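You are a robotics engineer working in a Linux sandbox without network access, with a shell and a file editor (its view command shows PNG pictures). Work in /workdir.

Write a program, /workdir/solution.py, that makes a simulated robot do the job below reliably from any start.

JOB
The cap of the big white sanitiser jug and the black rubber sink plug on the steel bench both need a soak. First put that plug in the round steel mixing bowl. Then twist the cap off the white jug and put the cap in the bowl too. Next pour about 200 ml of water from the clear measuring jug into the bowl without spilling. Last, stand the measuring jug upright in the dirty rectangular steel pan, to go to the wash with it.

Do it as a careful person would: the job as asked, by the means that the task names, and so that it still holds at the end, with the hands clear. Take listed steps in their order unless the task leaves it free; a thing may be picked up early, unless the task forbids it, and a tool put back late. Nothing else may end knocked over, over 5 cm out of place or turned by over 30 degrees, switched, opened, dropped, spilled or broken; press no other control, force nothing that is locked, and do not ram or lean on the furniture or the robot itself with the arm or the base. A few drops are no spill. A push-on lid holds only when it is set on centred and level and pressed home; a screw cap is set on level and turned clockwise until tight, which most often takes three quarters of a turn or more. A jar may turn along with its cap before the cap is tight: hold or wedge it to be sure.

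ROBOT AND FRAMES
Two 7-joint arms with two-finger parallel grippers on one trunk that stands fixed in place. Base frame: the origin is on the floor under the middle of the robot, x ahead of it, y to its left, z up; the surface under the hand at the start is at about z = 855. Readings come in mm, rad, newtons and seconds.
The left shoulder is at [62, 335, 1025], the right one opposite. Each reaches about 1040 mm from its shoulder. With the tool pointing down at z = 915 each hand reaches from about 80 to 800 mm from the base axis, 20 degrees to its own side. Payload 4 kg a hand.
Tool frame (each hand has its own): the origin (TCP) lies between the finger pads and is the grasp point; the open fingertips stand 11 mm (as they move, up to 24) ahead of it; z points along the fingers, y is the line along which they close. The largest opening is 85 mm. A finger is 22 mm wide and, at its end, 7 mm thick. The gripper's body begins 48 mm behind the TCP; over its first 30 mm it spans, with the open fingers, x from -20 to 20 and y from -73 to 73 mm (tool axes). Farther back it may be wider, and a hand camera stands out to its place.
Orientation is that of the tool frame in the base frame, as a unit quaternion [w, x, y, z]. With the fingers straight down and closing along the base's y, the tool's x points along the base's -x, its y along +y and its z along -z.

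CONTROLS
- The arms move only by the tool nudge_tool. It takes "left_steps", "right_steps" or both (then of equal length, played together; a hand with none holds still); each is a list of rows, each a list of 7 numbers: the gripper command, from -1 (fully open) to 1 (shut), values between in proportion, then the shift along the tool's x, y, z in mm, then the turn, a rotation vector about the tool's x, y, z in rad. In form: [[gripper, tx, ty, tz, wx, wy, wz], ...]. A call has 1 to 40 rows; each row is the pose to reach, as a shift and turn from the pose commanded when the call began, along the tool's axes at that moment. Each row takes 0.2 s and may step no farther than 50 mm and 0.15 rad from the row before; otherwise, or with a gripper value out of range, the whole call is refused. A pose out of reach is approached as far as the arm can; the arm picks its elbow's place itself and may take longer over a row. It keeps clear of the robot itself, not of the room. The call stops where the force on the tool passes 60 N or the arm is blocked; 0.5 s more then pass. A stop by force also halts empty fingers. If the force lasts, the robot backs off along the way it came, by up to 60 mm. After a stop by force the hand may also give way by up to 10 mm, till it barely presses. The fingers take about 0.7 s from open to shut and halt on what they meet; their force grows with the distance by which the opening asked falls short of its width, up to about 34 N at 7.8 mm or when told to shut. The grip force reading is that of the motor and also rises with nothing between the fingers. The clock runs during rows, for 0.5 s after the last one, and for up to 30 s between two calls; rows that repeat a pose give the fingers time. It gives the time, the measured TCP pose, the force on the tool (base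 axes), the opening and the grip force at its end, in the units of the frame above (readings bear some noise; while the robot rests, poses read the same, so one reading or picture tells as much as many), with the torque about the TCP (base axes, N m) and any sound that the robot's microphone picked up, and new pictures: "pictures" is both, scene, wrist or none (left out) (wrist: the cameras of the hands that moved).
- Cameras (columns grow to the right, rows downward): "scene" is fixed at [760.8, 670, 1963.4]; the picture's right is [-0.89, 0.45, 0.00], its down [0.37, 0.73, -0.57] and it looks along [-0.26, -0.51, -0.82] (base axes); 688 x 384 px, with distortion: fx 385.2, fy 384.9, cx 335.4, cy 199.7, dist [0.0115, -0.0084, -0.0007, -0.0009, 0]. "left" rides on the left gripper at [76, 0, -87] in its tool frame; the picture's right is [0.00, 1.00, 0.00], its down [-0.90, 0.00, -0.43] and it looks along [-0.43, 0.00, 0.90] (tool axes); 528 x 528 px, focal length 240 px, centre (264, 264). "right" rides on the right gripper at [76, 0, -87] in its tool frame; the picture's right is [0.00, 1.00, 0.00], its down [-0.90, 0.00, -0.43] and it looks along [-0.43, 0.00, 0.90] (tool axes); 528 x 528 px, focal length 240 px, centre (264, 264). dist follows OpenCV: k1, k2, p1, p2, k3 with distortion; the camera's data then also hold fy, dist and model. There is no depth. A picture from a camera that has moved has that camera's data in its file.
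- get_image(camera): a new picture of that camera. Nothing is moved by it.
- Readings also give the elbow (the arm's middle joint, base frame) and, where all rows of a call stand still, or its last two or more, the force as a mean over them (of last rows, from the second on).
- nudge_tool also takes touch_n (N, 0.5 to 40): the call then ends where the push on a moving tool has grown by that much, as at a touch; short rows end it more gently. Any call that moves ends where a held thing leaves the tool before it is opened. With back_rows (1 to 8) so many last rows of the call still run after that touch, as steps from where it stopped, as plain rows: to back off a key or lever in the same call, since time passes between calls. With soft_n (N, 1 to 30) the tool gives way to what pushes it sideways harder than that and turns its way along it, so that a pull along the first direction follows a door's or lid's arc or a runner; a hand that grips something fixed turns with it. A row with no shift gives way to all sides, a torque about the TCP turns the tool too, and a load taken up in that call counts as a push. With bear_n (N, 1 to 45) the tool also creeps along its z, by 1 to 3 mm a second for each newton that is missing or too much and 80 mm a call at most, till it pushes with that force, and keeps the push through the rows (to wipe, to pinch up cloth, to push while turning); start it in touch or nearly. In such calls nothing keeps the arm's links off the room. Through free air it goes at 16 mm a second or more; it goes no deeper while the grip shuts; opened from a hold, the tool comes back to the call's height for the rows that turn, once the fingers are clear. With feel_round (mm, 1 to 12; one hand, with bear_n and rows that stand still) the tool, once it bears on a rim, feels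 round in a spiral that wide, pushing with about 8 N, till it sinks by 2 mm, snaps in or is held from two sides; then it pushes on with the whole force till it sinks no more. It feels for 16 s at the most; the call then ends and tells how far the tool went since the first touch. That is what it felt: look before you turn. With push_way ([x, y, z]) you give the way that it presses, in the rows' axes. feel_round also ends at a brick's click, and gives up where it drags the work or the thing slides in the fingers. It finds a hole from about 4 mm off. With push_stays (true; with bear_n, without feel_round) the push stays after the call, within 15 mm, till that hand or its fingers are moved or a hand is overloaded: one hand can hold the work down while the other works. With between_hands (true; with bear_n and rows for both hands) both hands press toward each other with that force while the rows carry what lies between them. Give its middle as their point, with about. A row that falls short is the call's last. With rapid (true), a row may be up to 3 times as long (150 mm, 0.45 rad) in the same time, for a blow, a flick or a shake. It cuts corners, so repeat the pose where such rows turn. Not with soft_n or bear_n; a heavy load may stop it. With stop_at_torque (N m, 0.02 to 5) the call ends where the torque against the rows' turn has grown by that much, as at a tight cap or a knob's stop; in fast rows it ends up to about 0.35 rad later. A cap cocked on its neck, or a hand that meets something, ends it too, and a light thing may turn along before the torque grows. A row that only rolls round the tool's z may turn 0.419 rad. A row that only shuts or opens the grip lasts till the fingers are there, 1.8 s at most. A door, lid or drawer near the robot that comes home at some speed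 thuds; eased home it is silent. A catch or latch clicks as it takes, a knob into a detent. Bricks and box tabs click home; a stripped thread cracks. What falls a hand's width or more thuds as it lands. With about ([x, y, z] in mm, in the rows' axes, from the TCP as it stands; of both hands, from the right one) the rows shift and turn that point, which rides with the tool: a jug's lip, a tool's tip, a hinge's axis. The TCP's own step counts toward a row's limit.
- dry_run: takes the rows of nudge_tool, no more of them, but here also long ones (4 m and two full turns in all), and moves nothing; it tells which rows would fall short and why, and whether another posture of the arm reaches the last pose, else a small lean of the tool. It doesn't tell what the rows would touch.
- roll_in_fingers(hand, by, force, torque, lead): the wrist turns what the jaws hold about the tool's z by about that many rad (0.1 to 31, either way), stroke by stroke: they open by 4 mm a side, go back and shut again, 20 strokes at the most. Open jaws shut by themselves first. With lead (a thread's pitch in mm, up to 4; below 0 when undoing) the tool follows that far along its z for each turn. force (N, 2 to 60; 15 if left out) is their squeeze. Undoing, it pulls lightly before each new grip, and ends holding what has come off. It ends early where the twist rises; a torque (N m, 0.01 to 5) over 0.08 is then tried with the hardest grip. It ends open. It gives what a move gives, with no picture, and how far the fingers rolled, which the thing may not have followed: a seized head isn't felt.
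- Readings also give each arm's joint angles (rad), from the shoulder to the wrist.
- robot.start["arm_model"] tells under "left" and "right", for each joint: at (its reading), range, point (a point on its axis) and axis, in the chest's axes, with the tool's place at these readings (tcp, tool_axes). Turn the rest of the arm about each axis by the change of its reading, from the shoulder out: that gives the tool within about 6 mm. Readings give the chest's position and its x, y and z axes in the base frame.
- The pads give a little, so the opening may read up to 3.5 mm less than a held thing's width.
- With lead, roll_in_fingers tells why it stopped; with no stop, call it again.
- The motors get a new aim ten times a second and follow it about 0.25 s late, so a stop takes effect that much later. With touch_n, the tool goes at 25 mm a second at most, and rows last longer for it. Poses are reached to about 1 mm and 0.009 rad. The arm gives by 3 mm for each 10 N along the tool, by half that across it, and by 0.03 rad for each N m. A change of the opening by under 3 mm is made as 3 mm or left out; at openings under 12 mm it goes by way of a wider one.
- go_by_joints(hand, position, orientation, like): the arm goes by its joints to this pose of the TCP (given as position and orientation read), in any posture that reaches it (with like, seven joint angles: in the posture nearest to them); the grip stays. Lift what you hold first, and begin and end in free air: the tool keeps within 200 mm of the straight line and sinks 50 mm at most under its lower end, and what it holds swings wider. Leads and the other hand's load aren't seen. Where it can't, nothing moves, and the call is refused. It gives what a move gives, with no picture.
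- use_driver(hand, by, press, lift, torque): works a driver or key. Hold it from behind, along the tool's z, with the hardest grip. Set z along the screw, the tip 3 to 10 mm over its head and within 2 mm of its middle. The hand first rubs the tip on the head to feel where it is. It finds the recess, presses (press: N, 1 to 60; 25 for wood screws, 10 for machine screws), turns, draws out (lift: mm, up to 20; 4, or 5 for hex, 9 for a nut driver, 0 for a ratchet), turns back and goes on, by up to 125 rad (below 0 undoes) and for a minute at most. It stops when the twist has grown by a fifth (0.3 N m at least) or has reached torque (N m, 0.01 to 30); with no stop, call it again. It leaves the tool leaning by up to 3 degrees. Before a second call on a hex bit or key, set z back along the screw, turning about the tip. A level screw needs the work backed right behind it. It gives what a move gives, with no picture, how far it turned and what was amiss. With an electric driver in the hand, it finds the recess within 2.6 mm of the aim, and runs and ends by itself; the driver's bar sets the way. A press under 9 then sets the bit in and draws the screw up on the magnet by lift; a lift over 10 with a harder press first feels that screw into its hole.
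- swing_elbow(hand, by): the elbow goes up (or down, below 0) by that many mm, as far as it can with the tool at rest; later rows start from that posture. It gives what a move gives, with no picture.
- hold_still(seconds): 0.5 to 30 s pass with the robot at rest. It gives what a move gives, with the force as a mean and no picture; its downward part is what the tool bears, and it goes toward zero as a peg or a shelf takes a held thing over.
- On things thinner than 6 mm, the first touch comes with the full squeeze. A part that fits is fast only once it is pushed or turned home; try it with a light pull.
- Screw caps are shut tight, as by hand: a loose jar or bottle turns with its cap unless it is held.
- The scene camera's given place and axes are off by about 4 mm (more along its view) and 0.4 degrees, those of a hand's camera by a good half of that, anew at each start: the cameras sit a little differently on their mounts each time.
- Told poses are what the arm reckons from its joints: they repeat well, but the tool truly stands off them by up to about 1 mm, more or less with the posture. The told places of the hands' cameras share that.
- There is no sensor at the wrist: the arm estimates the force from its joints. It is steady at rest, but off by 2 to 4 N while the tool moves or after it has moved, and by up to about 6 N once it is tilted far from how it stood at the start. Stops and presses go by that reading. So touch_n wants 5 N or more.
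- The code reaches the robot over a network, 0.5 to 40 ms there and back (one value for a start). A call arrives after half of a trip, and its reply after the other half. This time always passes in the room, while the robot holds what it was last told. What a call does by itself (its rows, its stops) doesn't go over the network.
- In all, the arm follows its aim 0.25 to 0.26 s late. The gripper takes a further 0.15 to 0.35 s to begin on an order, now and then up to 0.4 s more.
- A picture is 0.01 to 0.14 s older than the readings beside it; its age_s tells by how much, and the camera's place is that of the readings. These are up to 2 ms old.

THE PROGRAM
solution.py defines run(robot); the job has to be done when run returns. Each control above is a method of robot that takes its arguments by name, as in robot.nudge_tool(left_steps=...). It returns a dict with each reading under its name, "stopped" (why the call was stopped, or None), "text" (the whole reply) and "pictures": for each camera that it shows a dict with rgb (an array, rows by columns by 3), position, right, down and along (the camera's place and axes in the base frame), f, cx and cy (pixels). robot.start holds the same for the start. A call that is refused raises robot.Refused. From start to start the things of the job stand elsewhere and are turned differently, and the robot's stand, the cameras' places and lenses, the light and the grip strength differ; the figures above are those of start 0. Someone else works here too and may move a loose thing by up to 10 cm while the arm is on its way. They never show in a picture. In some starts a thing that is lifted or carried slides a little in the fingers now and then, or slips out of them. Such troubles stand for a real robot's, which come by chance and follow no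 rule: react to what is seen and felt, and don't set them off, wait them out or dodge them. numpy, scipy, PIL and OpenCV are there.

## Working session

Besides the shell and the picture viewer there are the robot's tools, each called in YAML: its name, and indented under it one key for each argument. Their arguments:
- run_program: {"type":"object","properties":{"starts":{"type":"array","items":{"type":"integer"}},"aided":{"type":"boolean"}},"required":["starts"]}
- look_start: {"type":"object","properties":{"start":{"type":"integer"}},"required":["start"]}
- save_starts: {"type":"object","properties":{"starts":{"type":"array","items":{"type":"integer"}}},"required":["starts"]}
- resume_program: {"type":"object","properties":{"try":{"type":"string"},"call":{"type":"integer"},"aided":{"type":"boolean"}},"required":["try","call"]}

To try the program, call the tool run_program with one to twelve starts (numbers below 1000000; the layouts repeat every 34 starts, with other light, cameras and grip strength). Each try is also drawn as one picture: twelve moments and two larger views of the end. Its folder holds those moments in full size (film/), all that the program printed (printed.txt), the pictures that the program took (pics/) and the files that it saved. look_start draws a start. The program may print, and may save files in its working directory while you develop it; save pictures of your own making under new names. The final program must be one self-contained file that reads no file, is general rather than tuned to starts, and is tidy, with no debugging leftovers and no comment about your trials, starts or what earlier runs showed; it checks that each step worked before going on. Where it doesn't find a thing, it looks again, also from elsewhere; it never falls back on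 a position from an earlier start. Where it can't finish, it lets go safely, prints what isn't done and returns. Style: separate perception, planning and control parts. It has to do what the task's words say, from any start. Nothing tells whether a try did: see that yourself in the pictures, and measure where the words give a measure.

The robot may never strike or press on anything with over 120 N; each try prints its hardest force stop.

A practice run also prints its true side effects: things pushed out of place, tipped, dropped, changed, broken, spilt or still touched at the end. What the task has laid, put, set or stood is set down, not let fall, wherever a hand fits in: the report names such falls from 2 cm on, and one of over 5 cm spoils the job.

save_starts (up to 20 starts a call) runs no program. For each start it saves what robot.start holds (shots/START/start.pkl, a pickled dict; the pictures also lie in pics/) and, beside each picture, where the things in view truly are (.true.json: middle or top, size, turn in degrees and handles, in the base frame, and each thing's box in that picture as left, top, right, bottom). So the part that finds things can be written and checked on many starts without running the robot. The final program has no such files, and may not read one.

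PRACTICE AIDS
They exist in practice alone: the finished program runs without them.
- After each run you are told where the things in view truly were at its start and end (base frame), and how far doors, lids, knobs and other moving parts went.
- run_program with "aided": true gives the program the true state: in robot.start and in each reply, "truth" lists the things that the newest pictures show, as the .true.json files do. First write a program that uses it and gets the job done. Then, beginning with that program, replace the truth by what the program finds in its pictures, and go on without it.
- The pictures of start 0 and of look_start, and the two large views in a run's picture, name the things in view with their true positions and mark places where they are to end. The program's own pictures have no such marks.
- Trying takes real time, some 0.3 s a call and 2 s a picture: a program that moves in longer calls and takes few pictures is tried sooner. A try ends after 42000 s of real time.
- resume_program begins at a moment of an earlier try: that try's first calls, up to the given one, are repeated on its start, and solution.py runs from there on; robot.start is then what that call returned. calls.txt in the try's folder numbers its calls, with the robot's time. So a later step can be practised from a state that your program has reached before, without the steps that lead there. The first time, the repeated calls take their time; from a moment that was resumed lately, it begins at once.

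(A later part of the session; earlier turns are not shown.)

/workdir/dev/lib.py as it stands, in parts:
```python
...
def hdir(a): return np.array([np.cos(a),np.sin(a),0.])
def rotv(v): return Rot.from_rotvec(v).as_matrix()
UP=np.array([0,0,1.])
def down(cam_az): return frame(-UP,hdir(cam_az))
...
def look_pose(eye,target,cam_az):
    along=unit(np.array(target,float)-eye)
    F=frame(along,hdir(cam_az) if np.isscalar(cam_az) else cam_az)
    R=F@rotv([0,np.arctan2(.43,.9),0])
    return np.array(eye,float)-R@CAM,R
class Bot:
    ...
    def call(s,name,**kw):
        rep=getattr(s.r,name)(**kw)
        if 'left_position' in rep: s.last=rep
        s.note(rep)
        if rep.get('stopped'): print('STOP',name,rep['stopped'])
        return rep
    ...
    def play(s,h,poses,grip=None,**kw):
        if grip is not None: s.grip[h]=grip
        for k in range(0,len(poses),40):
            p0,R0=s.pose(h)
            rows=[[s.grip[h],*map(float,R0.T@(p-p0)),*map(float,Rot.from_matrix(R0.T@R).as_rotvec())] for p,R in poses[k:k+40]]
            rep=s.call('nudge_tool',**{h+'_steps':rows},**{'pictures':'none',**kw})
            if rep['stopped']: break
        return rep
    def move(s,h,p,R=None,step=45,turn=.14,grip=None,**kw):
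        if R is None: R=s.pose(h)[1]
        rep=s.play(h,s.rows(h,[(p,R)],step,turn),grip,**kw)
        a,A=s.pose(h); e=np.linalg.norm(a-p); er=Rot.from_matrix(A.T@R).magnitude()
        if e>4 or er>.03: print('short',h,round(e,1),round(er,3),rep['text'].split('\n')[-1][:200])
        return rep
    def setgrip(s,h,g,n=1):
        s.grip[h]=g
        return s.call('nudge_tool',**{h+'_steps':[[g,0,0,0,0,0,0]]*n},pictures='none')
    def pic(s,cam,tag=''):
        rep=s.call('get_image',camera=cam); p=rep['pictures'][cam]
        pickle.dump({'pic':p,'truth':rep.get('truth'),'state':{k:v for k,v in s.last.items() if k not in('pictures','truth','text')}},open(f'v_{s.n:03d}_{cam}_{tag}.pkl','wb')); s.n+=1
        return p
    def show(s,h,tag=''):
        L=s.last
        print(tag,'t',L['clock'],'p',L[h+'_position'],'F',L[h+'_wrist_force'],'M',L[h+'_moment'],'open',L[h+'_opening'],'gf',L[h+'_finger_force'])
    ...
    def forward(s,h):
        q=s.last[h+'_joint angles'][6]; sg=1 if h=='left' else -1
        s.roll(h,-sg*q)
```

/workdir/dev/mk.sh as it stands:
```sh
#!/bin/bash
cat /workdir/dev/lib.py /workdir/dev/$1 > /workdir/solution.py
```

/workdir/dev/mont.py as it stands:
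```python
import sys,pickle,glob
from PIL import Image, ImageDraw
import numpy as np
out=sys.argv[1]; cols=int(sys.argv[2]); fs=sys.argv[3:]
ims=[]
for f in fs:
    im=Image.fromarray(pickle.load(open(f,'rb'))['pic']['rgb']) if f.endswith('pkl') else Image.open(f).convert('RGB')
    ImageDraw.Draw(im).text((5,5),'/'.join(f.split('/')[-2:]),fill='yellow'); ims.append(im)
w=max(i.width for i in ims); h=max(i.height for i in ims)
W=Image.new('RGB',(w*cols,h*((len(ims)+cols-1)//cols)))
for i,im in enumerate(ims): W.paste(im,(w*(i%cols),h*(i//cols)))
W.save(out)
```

```bash
cd /workdir
cat > dev/cam.py <<'E'
import numpy as np, pickle, cv2
def load(f): return pickle.load(open(f,'rb'))
def proj(p,X):
    d=np.asarray(X,float)-p['position']; z=d@p['along']; x=d@p['right']/z; y=d@p['down']/z
    if 'dist' in p:
        k1,k2,p1,p2,k3=p['dist']; r=x*x+y*y; s=1+r*(k1+r*(k2+r*k3))
        x,y=x*s+2*p1*x*y+p2*(r+2*x*x),y*s+p1*(r+2*y*y)+2*p2*x*y
    return np.stack([p['cx']+p['f']*x,p['cy']+p.get('fy',p['f'])*y],-1)
def ray(p,uv):
    x=(uv[0]-p['cx'])/p['f']; y=(uv[1]-p['cy'])/p['f']; d=p['along']+x*p['right']+y*p['down']; return d/np.linalg.norm(d)
def tri(obs):
    A=np.zeros((3,3)); b=np.zeros(3)
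    for p,uv in obs:
        d=ray(p,uv); M=np.eye(3)-np.outer(d,d); A+=M; b+=M@p['position']
    return np.linalg.solve(A,b)
def plane_warp(p,o,u,v,ru,rv,s=4):
    U,V=np.meshgrid(np.arange(ru[0],ru[1],1/s),np.arange(rv[1],rv[0],-1/s))
    uv=proj(p,o+U[...,None]*u+V[...,None]*v).astype(np.float32)-.5
    im=cv2.remap(p['rgb'],uv[...,0],uv[...,1],cv2.INTER_CUBIC)
    return im
E
python3 - <<'E'
import sys; sys.path.insert(0,'/workdir/dev')
from cam import *
import glob
fs=sorted(glob.glob('/workdir/runs/004_start0/v_00[2-4]*'))
h=np.array([np.cos(np.radians(120)),np.sin(np.radians(120)),0]); o=np.array([408,-387,855.])-14*h
out=[]
for f in fs:
    p=load(f)['pic']; im=plane_warp(p,o,h,np.array([0,0,1.]),(-90,120),(-30,170),3)
    im=np.clip((im.astype(float)-130)*2.2+128,0,255).astype(np.uint8)
    for u in range(-80,121,20):
        for v in range(0,161,20): cv2.circle(im,((u+90)*3,(170-v)*3),1,(255,0,0) if u and v else (255,255,0),-1)
    out.append(im)
cv2.imwrite('/workdir/view/a.png',np.hstack(out)[...,::-1])
S=[load(f'/workdir/shots/{s}/start.pkl')['pictures']['scene'] for s in (0,1,6)]
print(tri([(S[0],(220,259)),(S[1],(128,232))]),tri([(S[0],(220,259)),(S[2],(141,224))]))
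E
```

```text
[ 811.41373446  326.13831079 1364.35980998] [ 809.96706661  436.73809826 1551.78896187]
```

View /workdir/view/a.png

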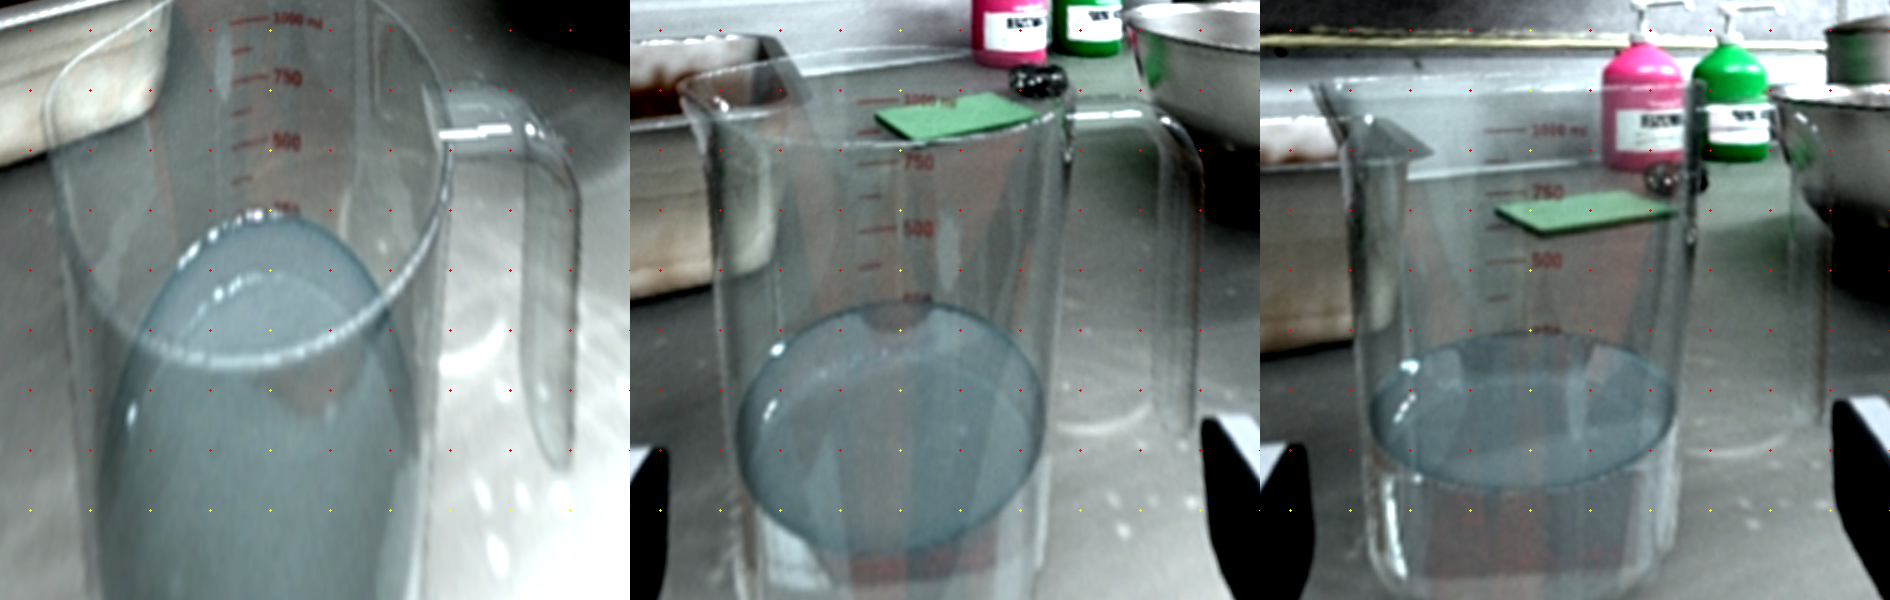

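```bash
cd /workdir
cat > dev/e4.py <<'E'
def run(robot):
    b=Bot(robot); T=b.truth; h='right'
    M=T['measuring jug']; a=np.radians(M['yaw']); hd=hdir(a); J=np.array(M['centre'])-14*hd; J[2]=855
    B=np.array(T['steel mixing bowl']['centre']); B[2]=855
    b.forward('left'); b.forward(h)
    b.move('left',[330,330,1260],down(0))
    R=down(a-np.pi/2); G=J+78*hd+[0,0,127]
    b.move(h,G+[0,0,80],R); b.setgrip(h,-.6); b.pic(h,'above')
    b.move(h,G,step=15); b.pic(h,'at'); b.show(h,'at')
    b.setgrip(h,1); b.show(h,'grip'); print(T['measuring jug'])
    b.move(h,G+[0,0,20],step=5); b.show(h,'lift'); b.pic(h,'lift'); print(T['measuring jug'])
    b.move(h,G+[0,0,150],step=15); b.show(h,'lift')
    lip=R.T@(J-72*hd+[0,0,145]-G)
    d=np.pi; R0=down(d+np.pi/2); ax=np.cross(UP,hdir(d))
    def pose(t,z): 
        Q=rotv(ax*np.radians(t))@R0; return B-30*hdir(d)+[0,0,z]-Q@lip,Q
    def zl(t): return 150+145*np.cos(np.radians(t))*1
    b.move(h,*pose(0,zl(0)),step=20,turn=.08); 
    def weigh(tag):
        r=b.call('hold_still',seconds=2); print(tag,r['right_mean force'],r['right_moment'],r['right_joint angles'],[k for k in r if 'sound' in k],T['measuring jug']['tilt'])
    weigh('over')
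    p,Q=look_pose(B+[-20,230,260],B+[0,0,100],-1.5); 
    t=0
    for t2 in [30,50,60,65,70,74,78,80,82,84,86,88]:
        r=b.play(h,[pose(x,zl(x)) for x in np.linspace(t,t2,int((t2-t)/2)+2)[1:]]); t=t2
        print([l for l in r['text'].split('\n') if not l.startswith(('left','right','chest'))])
        weigh(str(t)); 
        if t in(60,74,78,82,86): b.pic(h,f't{t}')
        if t in(78,86): b.pic('scene',f't{t}')
    b.play(h,[pose(x,zl(x)) for x in np.linspace(t,0,30)[1:]]); weigh('back'); b.pic(h,'back'); print(T['measuring jug'],T['steel mixing bowl'])
E
dev/mk.sh e4.py
```

```text
(no output)
```

run_program:
  starts: [0]
  aided: true

```text
start 0: the program crashed; ended at 27 s after 15 calls; force stops 0; side effects: measuring jug is still touched; picture: runs/008_start0/film.png
truly, at the start (base frame, mm): sink plug middle [519.0, 473.0, 871.0], turned -116.0 degrees; steel mixing bowl middle [494.0, -20.0, 917.0], turned -44.0 degrees; white sanitiser jug middle [439.0, 284.0, 1001.0], turned -161.0 degrees; lid middle [438.0, 286.0, 1143.0], turned -161.0 degrees; measuring jug middle [408.0, -387.0, 927.0], turned 120.0 degrees; gastro pan top [698.0, -525.0, 859.0], turned -82.0 degrees
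truly, at the end (base frame, mm): sink plug middle [519.0, 473.0, 871.0], turned -116.0 degrees; steel mixing bowl middle [494.0, -20.0, 917.0], turned -44.0 degrees; white sanitiser jug middle [439.0, 284.0, 1001.0], turned -161.0 degrees; lid middle [438.0, 286.0, 1143.0], turned -161.0 degrees; measuring jug middle [556.0, -114.0, 1076.0], turned 27.0 degrees; gastro pan top [698.0, -525.0, 859.0], turned -82.0 degrees; scouring pad middle [750.0, -171.0, 860.0], turned -90.0 degrees; steel scourer middle [790.0, -31.0, 872.0], turned -90.0 degrees; sanitiser bottle middle [950.0, 40.0, 947.0], turned -90.0 degrees; dish soap pump middle [931.0, 200.0, 1074.0], slid to -0.0 (shut 0.0, open 20.0)
truly, parts that move: cutlery drawer slides from 0 (shut) to 400 (open) mm: 0 at the start, 0 to 0 on the way, 0 at the end; dish soap pump slides from 0 (shut) to 20 (open) mm: -0 at the start, -0 to -0 on the way, -0 at the end
at t 13.3 p [375.8, -331.7, 982.1] F [-0.8, -2.2, -0.1] M [0.38, -0.07, 0.05] open 68.5 gf 0.1
grip t 15.4 p [376.4, -332.2, 982.7] F [0.0, -2.9, 0.0] M [0.47, -0.01, 0.05] open 48.9 gf 33.4
{'name': 'measuring jug', 'centre': [407.0, -387.0, 928.0], 'size': [173.0, 120.0, 145.0], 'yaw': 120.0, 'tilt': 1, 'foot_top_z': [854.0, 1001.0], 'handles': [[366.0, -317.0, 934.0]]}
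lift t 16.7 p [375.5, -330.6, 1001.6] F [0.5, -1.1, -6.6] M [0.54, 0.33, 0.05] open 48.9 gf 33.5
{'name': 'measuring jug', 'centre': [406.0, -385.0, 947.0], 'size': [173.0, 120.0, 145.0], 'yaw': 120.0, 'tilt': 1, 'foot_top_z': [873.0, 1021.0], 'handles': [[365.0, -316.0, 953.0]]}
lift t 19.1 p [375.6, -331.4, 1132.8] F [0.1, -2.5, -5.6] M [0.7, 0.3, 0.06] open 48.9 gf 33.8
short right 91.5 0.457 chest axes: [[1.0, 0.0, -0.0001], [0.0, 1.0, 0.0], [0.0001, 0.0, 1.0]]
over [0.2, -2.92, -4.09] [0.47, -0.2, 0.0] [0.464, 0.866, 0.368, 0.232, -0.307, 2.051, -1.48] [] 1
Traceback (most recent call last):
  File "solution.py", line 98, in run
    r=b.play(h,[pose(x,zl(x)) for x in np.linspace(t,t2,int((t2-t)/2)+2)[1:]]); t=t2
  File "solution.py", line 48, in play
    rep=s.call('nudge_tool',**{h+'_steps':rows},**{'pictures':'none',**kw})
  File "solution.py", line 29, in call
    rep=getattr(s.r,name)(**kw)
Refused: row 1 steps farther than a row can; nothing moved
```

```bash
cd /workdir
cat > dev/e4.py <<'E'
def run(robot):
    b=Bot(robot); T=b.truth; h='right'
    M=T['measuring jug']; a=np.radians(M['yaw']); hd=hdir(a); J=np.array(M['centre'])-14*hd; J[2]=855
    B=np.array(T['steel mixing bowl']['centre']); B[2]=855
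    b.forward('left'); b.forward(h)
    b.move('left',[330,330,1260],down(0))
    R=down(a-np.pi/2); G=J+78*hd+[0,0,127]
    b.move(h,G+[0,0,80],R); b.setgrip(h,-.6); b.pic(h,'above')
    b.move(h,G,step=15); b.pic(h,'at'); b.show(h,'at')
    b.setgrip(h,1); 
    b.move(h,G+[0,0,150],step=15); b.show(h,'lift')
    lip=R.T@(J-72*hd+[0,0,145]-G)
    d=np.arctan2(-335-B[1],62-B[0]); R0=down(d+np.pi/2); ax=np.cross(UP,hdir(d))
    def pose(t,z): 
        Q=rotv(ax*np.radians(t))@R0; return B-30*hdir(d)+[0,0,z]-Q@lip,Q
    def zl(t): return 150+145*np.cos(np.radians(t))*1
    b.move(h,G+[0,0,150],R0,turn=.08)
    b.move(h,*pose(40,zl(40)),step=20,turn=.08); 
    def weigh(tag):
        r=b.call('hold_still',seconds=2); print(tag,r['right_mean force'],r['right_moment'],[k for k in r if 'sound' in k],T['measuring jug']['tilt'])
    weigh('over')
    t=40
    for t2 in [50,60,65,70,74,78,80,82,84,86,88]:
        r=b.play(h,[pose(x,zl(x)) for x in np.linspace(t,t2,int((t2-t)/2)+2)[1:]]); t=t2
        x=[l for l in r['text'].split('\n') if not l.startswith(('left','right','chest','clock'))]
        if x: print(x)
        weigh(str(t)); 
        if t>=70: weigh(str(t))
        if t in(60,74,78,82,86): b.pic(h,f't{t}')
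        if t in(78,86): b.pic('scene',f't{t}')
    b.play(h,[pose(x,zl(x)) for x in np.linspace(t,30,30)[1:]]); b.play(h,[pose(x,zl(x)) for x in np.linspace(30,40,6)[1:]]); weigh('back'); b.pic(h,'back'); print(T['measuring jug'],T['steel mixing bowl'])
E
dev/mk.sh e4.py
```

```text
(no output)
```

run_program:
  starts: [0]
  aided: true

```text
start 0: the program ran to its end; ended at 103 s after 54 calls; force stops 0; side effects: measuring jug tipped; measuring jug is still touched; picture: runs/009_start0/film.png
truly, at the start (base frame, mm): sink plug middle [519.0, 473.0, 871.0], turned -116.0 degrees; steel mixing bowl middle [494.0, -20.0, 917.0], turned -44.0 degrees; white sanitiser jug middle [439.0, 284.0, 1001.0], turned -161.0 degrees; lid middle [438.0, 286.0, 1143.0], turned -161.0 degrees; measuring jug middle [408.0, -387.0, 927.0], turned 120.0 degrees; gastro pan top [698.0, -525.0, 859.0], turned -82.0 degrees
truly, at the end (base frame, mm): sink plug middle [519.0, 473.0, 871.0], turned -116.0 degrees; steel mixing bowl middle [494.0, -20.0, 917.0], turned -44.0 degrees; white sanitiser jug middle [439.0, 284.0, 1001.0], turned -161.0 degrees; lid middle [438.0, 286.0, 1143.0], turned -161.0 degrees; measuring jug middle [617.0, 70.0, 1110.0], turned 43.0 degrees; gastro pan top [698.0, -525.0, 859.0], turned -82.0 degrees; sanitiser pump middle [931.0, 40.0, 1074.0], slid to -0.0 (shut 0.0, open 20.0); dish soap pump middle [931.0, 200.0, 1074.0], slid to -0.0 (shut 0.0, open 20.0); steel scourer middle [790.0, -31.0, 872.0], turned -90.0 degrees; funnel middle [940.0, 40.0, 1472.0], turned -90.0 degrees; sanitiser bottle middle [950.0, 40.0, 947.0], turned -90.0 degrees; carrot end middle [800.0, 270.0, 863.0], turned -50.0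 degrees; carrot end middle [735.0, 325.0, 863.0], turned -10.0 degrees; scouring pad middle [750.0, -171.0, 860.0], turned -90.0 degrees; carrot end middle [775.0, 310.0, 863.0], turned -90.0 degrees; lidded tub middle [940.0, 230.0, 1460.0], turned -90.0 degrees
truly, parts that move: cutlery drawer slides from 0 (shut) to 400 (open) mm: 0 at the start, 0 to 0 on the way, 0 at the end; dish soap pump slides from 0 (shut) to 20 (open) mm: -0 at the start, -0 to -0 on the way, -0 at the end; sanitiser pump slides from 0 (shut) to 20 (open) mm: -0 at the start, -0 to -0 on the way, -0 at the end
at t 13.5 p [375.7, -331.8, 981.9] F [0.4, -1.2, -0.4] M [0.14, 0.22, 0.05] open 68.5 gf 0.1
lift t 18.3 p [376.1, -330.1, 1132.0] F [3.3, -1.9, -5.7] M [0.6, 0.62, 0.03] open 48.9 gf 33.9
over [-0.88, -1.26, -5.26] [0.1, 0.01, 0.27] [] 44
50 [-0.67, -1.26, -4.37] [-0.07, 0.18, 0.21] [] 54
60 [-0.03, 0.38, -4.28] [-0.25, 0.37, 0.19] [] 65
65 [-2.45, 0.28, -3.97] [-0.08, 0.25, 0.03] [] 69
70 [-0.82, 0.74, -4.21] [-0.2, 0.17, 0.04] [] 74
70 [-0.85, 0.76, -4.01] [-0.22, 0.19, 0.02] [] 74
74 [-1.24, 0.3, -3.17] [-0.13, 0.34, 0.05] [] 78
74 [-1.25, 0.33, -3.07] [-0.15, 0.36, 0.03] [] 78
78 [-1.93, -0.29, -2.48] [-0.14, 0.2, -0.07] [] 83
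78 [-1.94, -0.33, -2.43] [-0.16, 0.24, -0.06] [] 83
80 [-2.16, -1.21, -2.44] [-0.05, 0.34, 0.09] [] 84
80 [-2.02, -1.35, -2.39] [-0.03, 0.32, 0.08] [] 84
82 [-1.33, -0.66, -3.45] [0.04, 0.18, 0.02] [] 86
82 [-1.34, -0.67, -3.47] [0.04, 0.18, 0.04] [] 86
84 [-1.67, -1.5, -3.0] [0.0, 0.18, -0.01] [] 88
84 [-1.66, -1.5, -2.99] [0.02, 0.16, 0.0] [] 88
86 [-3.0, 0.05, -1.85] [-0.03, 0.44, -0.14] [] 90
86 [-3.0, 0.05, -1.86] [-0.02, 0.43, -0.12] [] 90
88 [-3.1, -0.72, -3.94] [0.03, 0.11, -0.09] [] 92
88 [-3.14, -0.76, -3.94] [0.03, 0.11, -0.11] [] 92
back [-0.1, -0.39, -2.06] [0.1, 0.17, 0.26] [] 44
{'name': 'measuring jug', 'centre': [617.0, 70.0, 1110.0], 'size': [173.0, 120.0, 145.0], 'yaw': 43.0, 'tilt': 44, 'foot_top_z': [995.0, 1226.0], 'handles': [[656.0, 107.0, 1171.0]]} {'name': 'steel mixing bowl', 'centre': [494.0, -20.0, 917.0], 'size': [260.0, 256.0, 125.0], 'yaw': -44.0, 'tilt': 0, 'foot_top_z': [855.0, 980.0]}
```

```bash
cd /workdir
ls runs/009_start0/*.pkl; python3 dev/mont.py view/a.png 3 runs/009_start0/v_*right*
```

```text
runs/009_start0/v_000_right_above.pkl
runs/009_start0/v_001_right_at.pkl
runs/009_start0/v_002_right_t60.pkl
runs/009_start0/v_003_right_t74.pkl
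runs/009_start0/v_004_right_t78.pkl
runs/009_start0/v_005_scene_t78.pkl
runs/009_start0/v_006_right_t82.pkl
runs/009_start0/v_007_right_t86.pkl
runs/009_start0/v_008_scene_t86.pkl
runs/009_start0/v_009_right_back.pkl
```

View /workdir/view/a.png

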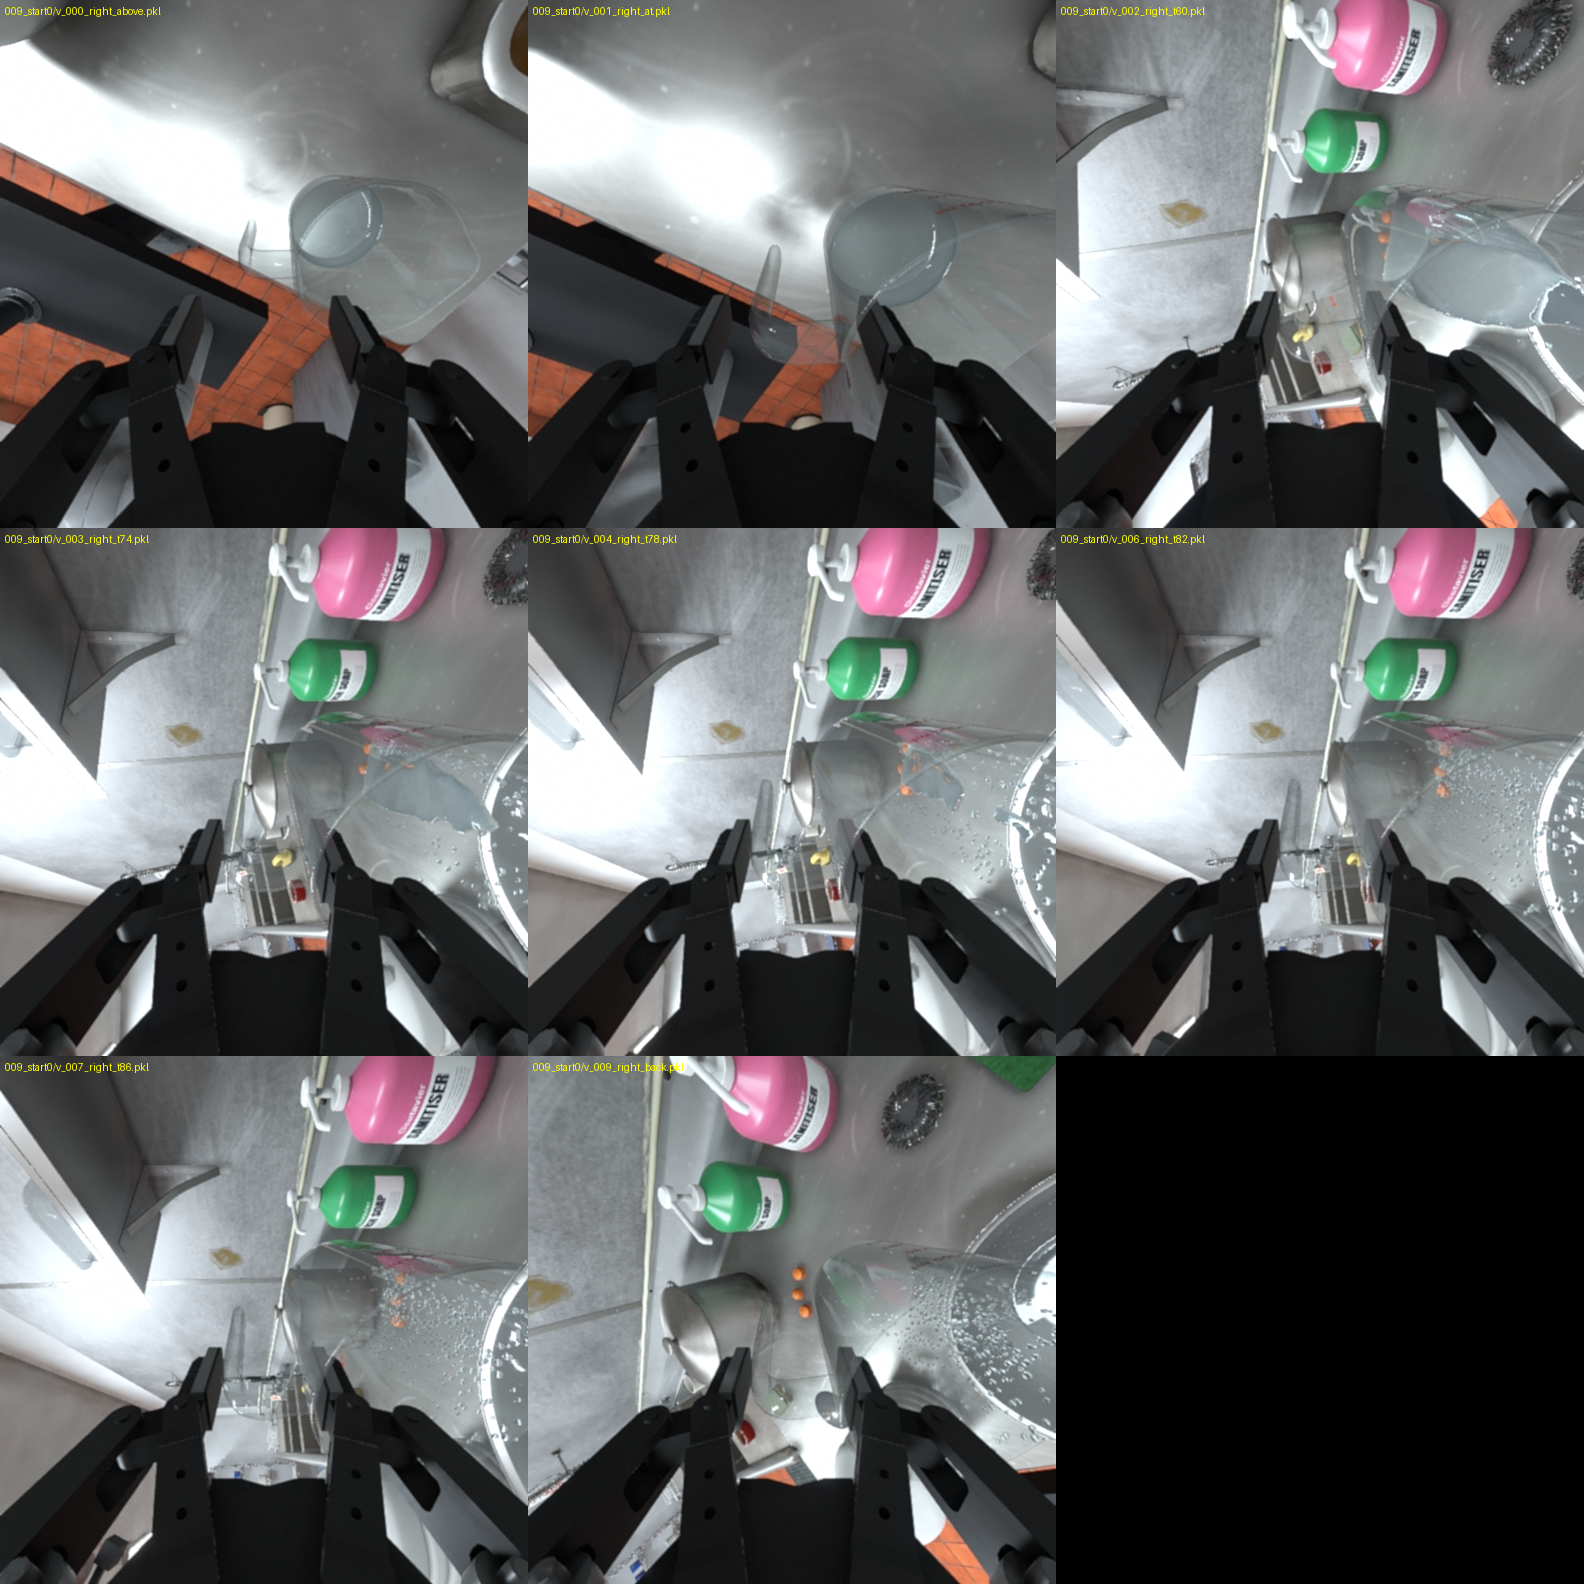

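```bash
cd /workdir
cat > dev/e5.py <<'E'
def run(robot):
    b=Bot(robot); h='right'
    b.forward(h); b.move(h,[420,-300,1130],down(0))
    def test(tag,rows,n=8):
        F=[];M=[]
        for i in range(n):
            r=b.call('nudge_tool',right_steps=[[-1,*x] for x in rows],pictures='none')
            r=b.call('hold_still',seconds=2); F.append(r['right_mean force']); M.append(r['right_moment'])
        F=np.array(F);M=np.array(M); print(tag,'Fz',F[:,2],'mean',F.mean(0).round(2),'sd',F.std(0).round(2),'M',M.mean(0).round(2),M.std(0).round(2))
    Z=[0]*6
    test('still',[Z],4)
    test('z2',[[0,0,2,0,0,0],Z])
    test('z20',[[0,0,20,0,0,0],Z])
    test('-z20',[[0,0,-20,0,0,0],Z])
    test('z20slow',[[0,0,20,0,0,0]]+[[0,0,k,0,0,0] for k in range(20,-1,-2)])
    test('z80',[[0,0,40,0,0,0],[0,0,80,0,0,0],[0,0,40,0,0,0],Z])
    test('roll',[[0,0,0,0,0,.3],Z])
    test('tilt',[[0,0,0,.14,0,0],[0,0,0,.28,0,0],[0,0,0,.14,0,0],Z])
    test('dither',[[0,0,8*(-.7)**k,0,0,0] for k in range(10)]+[Z])
E
dev/mk.sh e5.py
```

```text
(no output)
```

run_program:
  starts: [0]

```text
start 0: the program ran to its end; ended at 279 s after 138 calls; force stops 0; side effects: none; picture: runs/010_start0/film.png
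truly, at the start (base frame, mm): sink plug middle [519.0, 473.0, 871.0], turned -116.0 degrees; steel mixing bowl middle [494.0, -20.0, 917.0], turned -44.0 degrees; white sanitiser jug middle [439.0, 284.0, 1001.0], turned -161.0 degrees; lid middle [438.0, 286.0, 1143.0], turned -161.0 degrees; measuring jug middle [408.0, -387.0, 927.0], turned 120.0 degrees; gastro pan top [698.0, -525.0, 859.0], turned -82.0 degrees
truly, at the end (base frame, mm): sink plug middle [519.0, 473.0, 871.0], turned -116.0 degrees; steel mixing bowl middle [494.0, -20.0, 917.0], turned -44.0 degrees; white sanitiser jug middle [439.0, 284.0, 1001.0], turned -161.0 degrees; lid middle [438.0, 286.0, 1143.0], turned -161.0 degrees; measuring jug middle [408.0, -387.0, 927.0], turned 120.0 degrees; gastro pan top [698.0, -525.0, 859.0], turned -82.0 degrees; steam pan middle [698.0, -525.0, 905.0], turned -82.0 degrees; scouring pad middle [750.0, -171.0, 860.0], turned -90.0 degrees
still Fz [-2.   -2.03 -2.06 -2.05] mean [-0.8  -1.76 -2.04] sd [0.02 0.01 0.02] M [ 0.24 -0.04  0.01] [0.01 0.01 0.01]
z2 Fz [-1.6  -2.73 -2.26 -1.49 -1.21 -1.02 -1.22 -0.56] mean [-0.11 -1.69 -1.51] sd [0.87 0.66 0.65] M [0.24 0.02 0.03] [0.12 0.09 0.04]
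z20 Fz [-1.35 -2.56 -2.13 -1.46 -1.39 -1.82 -1.66 -3.45] mean [ 0.73 -1.56 -1.98] sd [0.66 0.92 0.68] M [0.22 0.22 0.03] [0.15 0.12 0.05]
-z20 Fz [-1.21  0.2   0.88 -1.12  0.86  1.44  1.62 -0.39] mean [ 0.96 -1.41  0.28] sd [0.97 0.72 1.03] M [0.25 0.24 0.02] [0.13 0.15 0.07]
z20slow Fz [-1.15  0.67 -1.49 -2.54 -1.35 -1.28 -0.3  -2.04] mean [ 1.14 -1.66 -1.18] sd [0.6  0.94 0.93] M [ 0.19  0.25 -0.  ] [0.13 0.09 0.07]
z80 Fz [-1.02 -0.64 -1.73 -2.18  1.02 -0.22 -1.01 -0.08] mean [ 1.09 -2.   -0.73] sd [1.06 0.93 0.94] M [ 0.26  0.25 -0.01] [0.17 0.19 0.06]
roll Fz [-0.81  0.29 -1.78 -0.33 -1.61  0.41 -1.36 -0.33] mean [ 1.51 -1.92 -0.69] sd [0.65 0.65 0.78] M [0.27 0.34 0.08] [0.11 0.12 0.07]
tilt Fz [-0.64 -0.07 -0.36 -0.73 -0.27 -0.59 -2.21 -1.01] mean [ 0.71 -1.32 -0.73] sd [0.8  0.77 0.62] M [0.18 0.25 0.04] [0.14 0.12 0.04]
dither Fz [-1.16  0.31  0.82 -1.62 -0.66 -2.47 -2.35 -0.6 ] mean [ 0.78 -1.63 -0.97] sd [0.63 0.78 1.1 ] M [0.2  0.2  0.02] [0.2  0.05 0.06]
```

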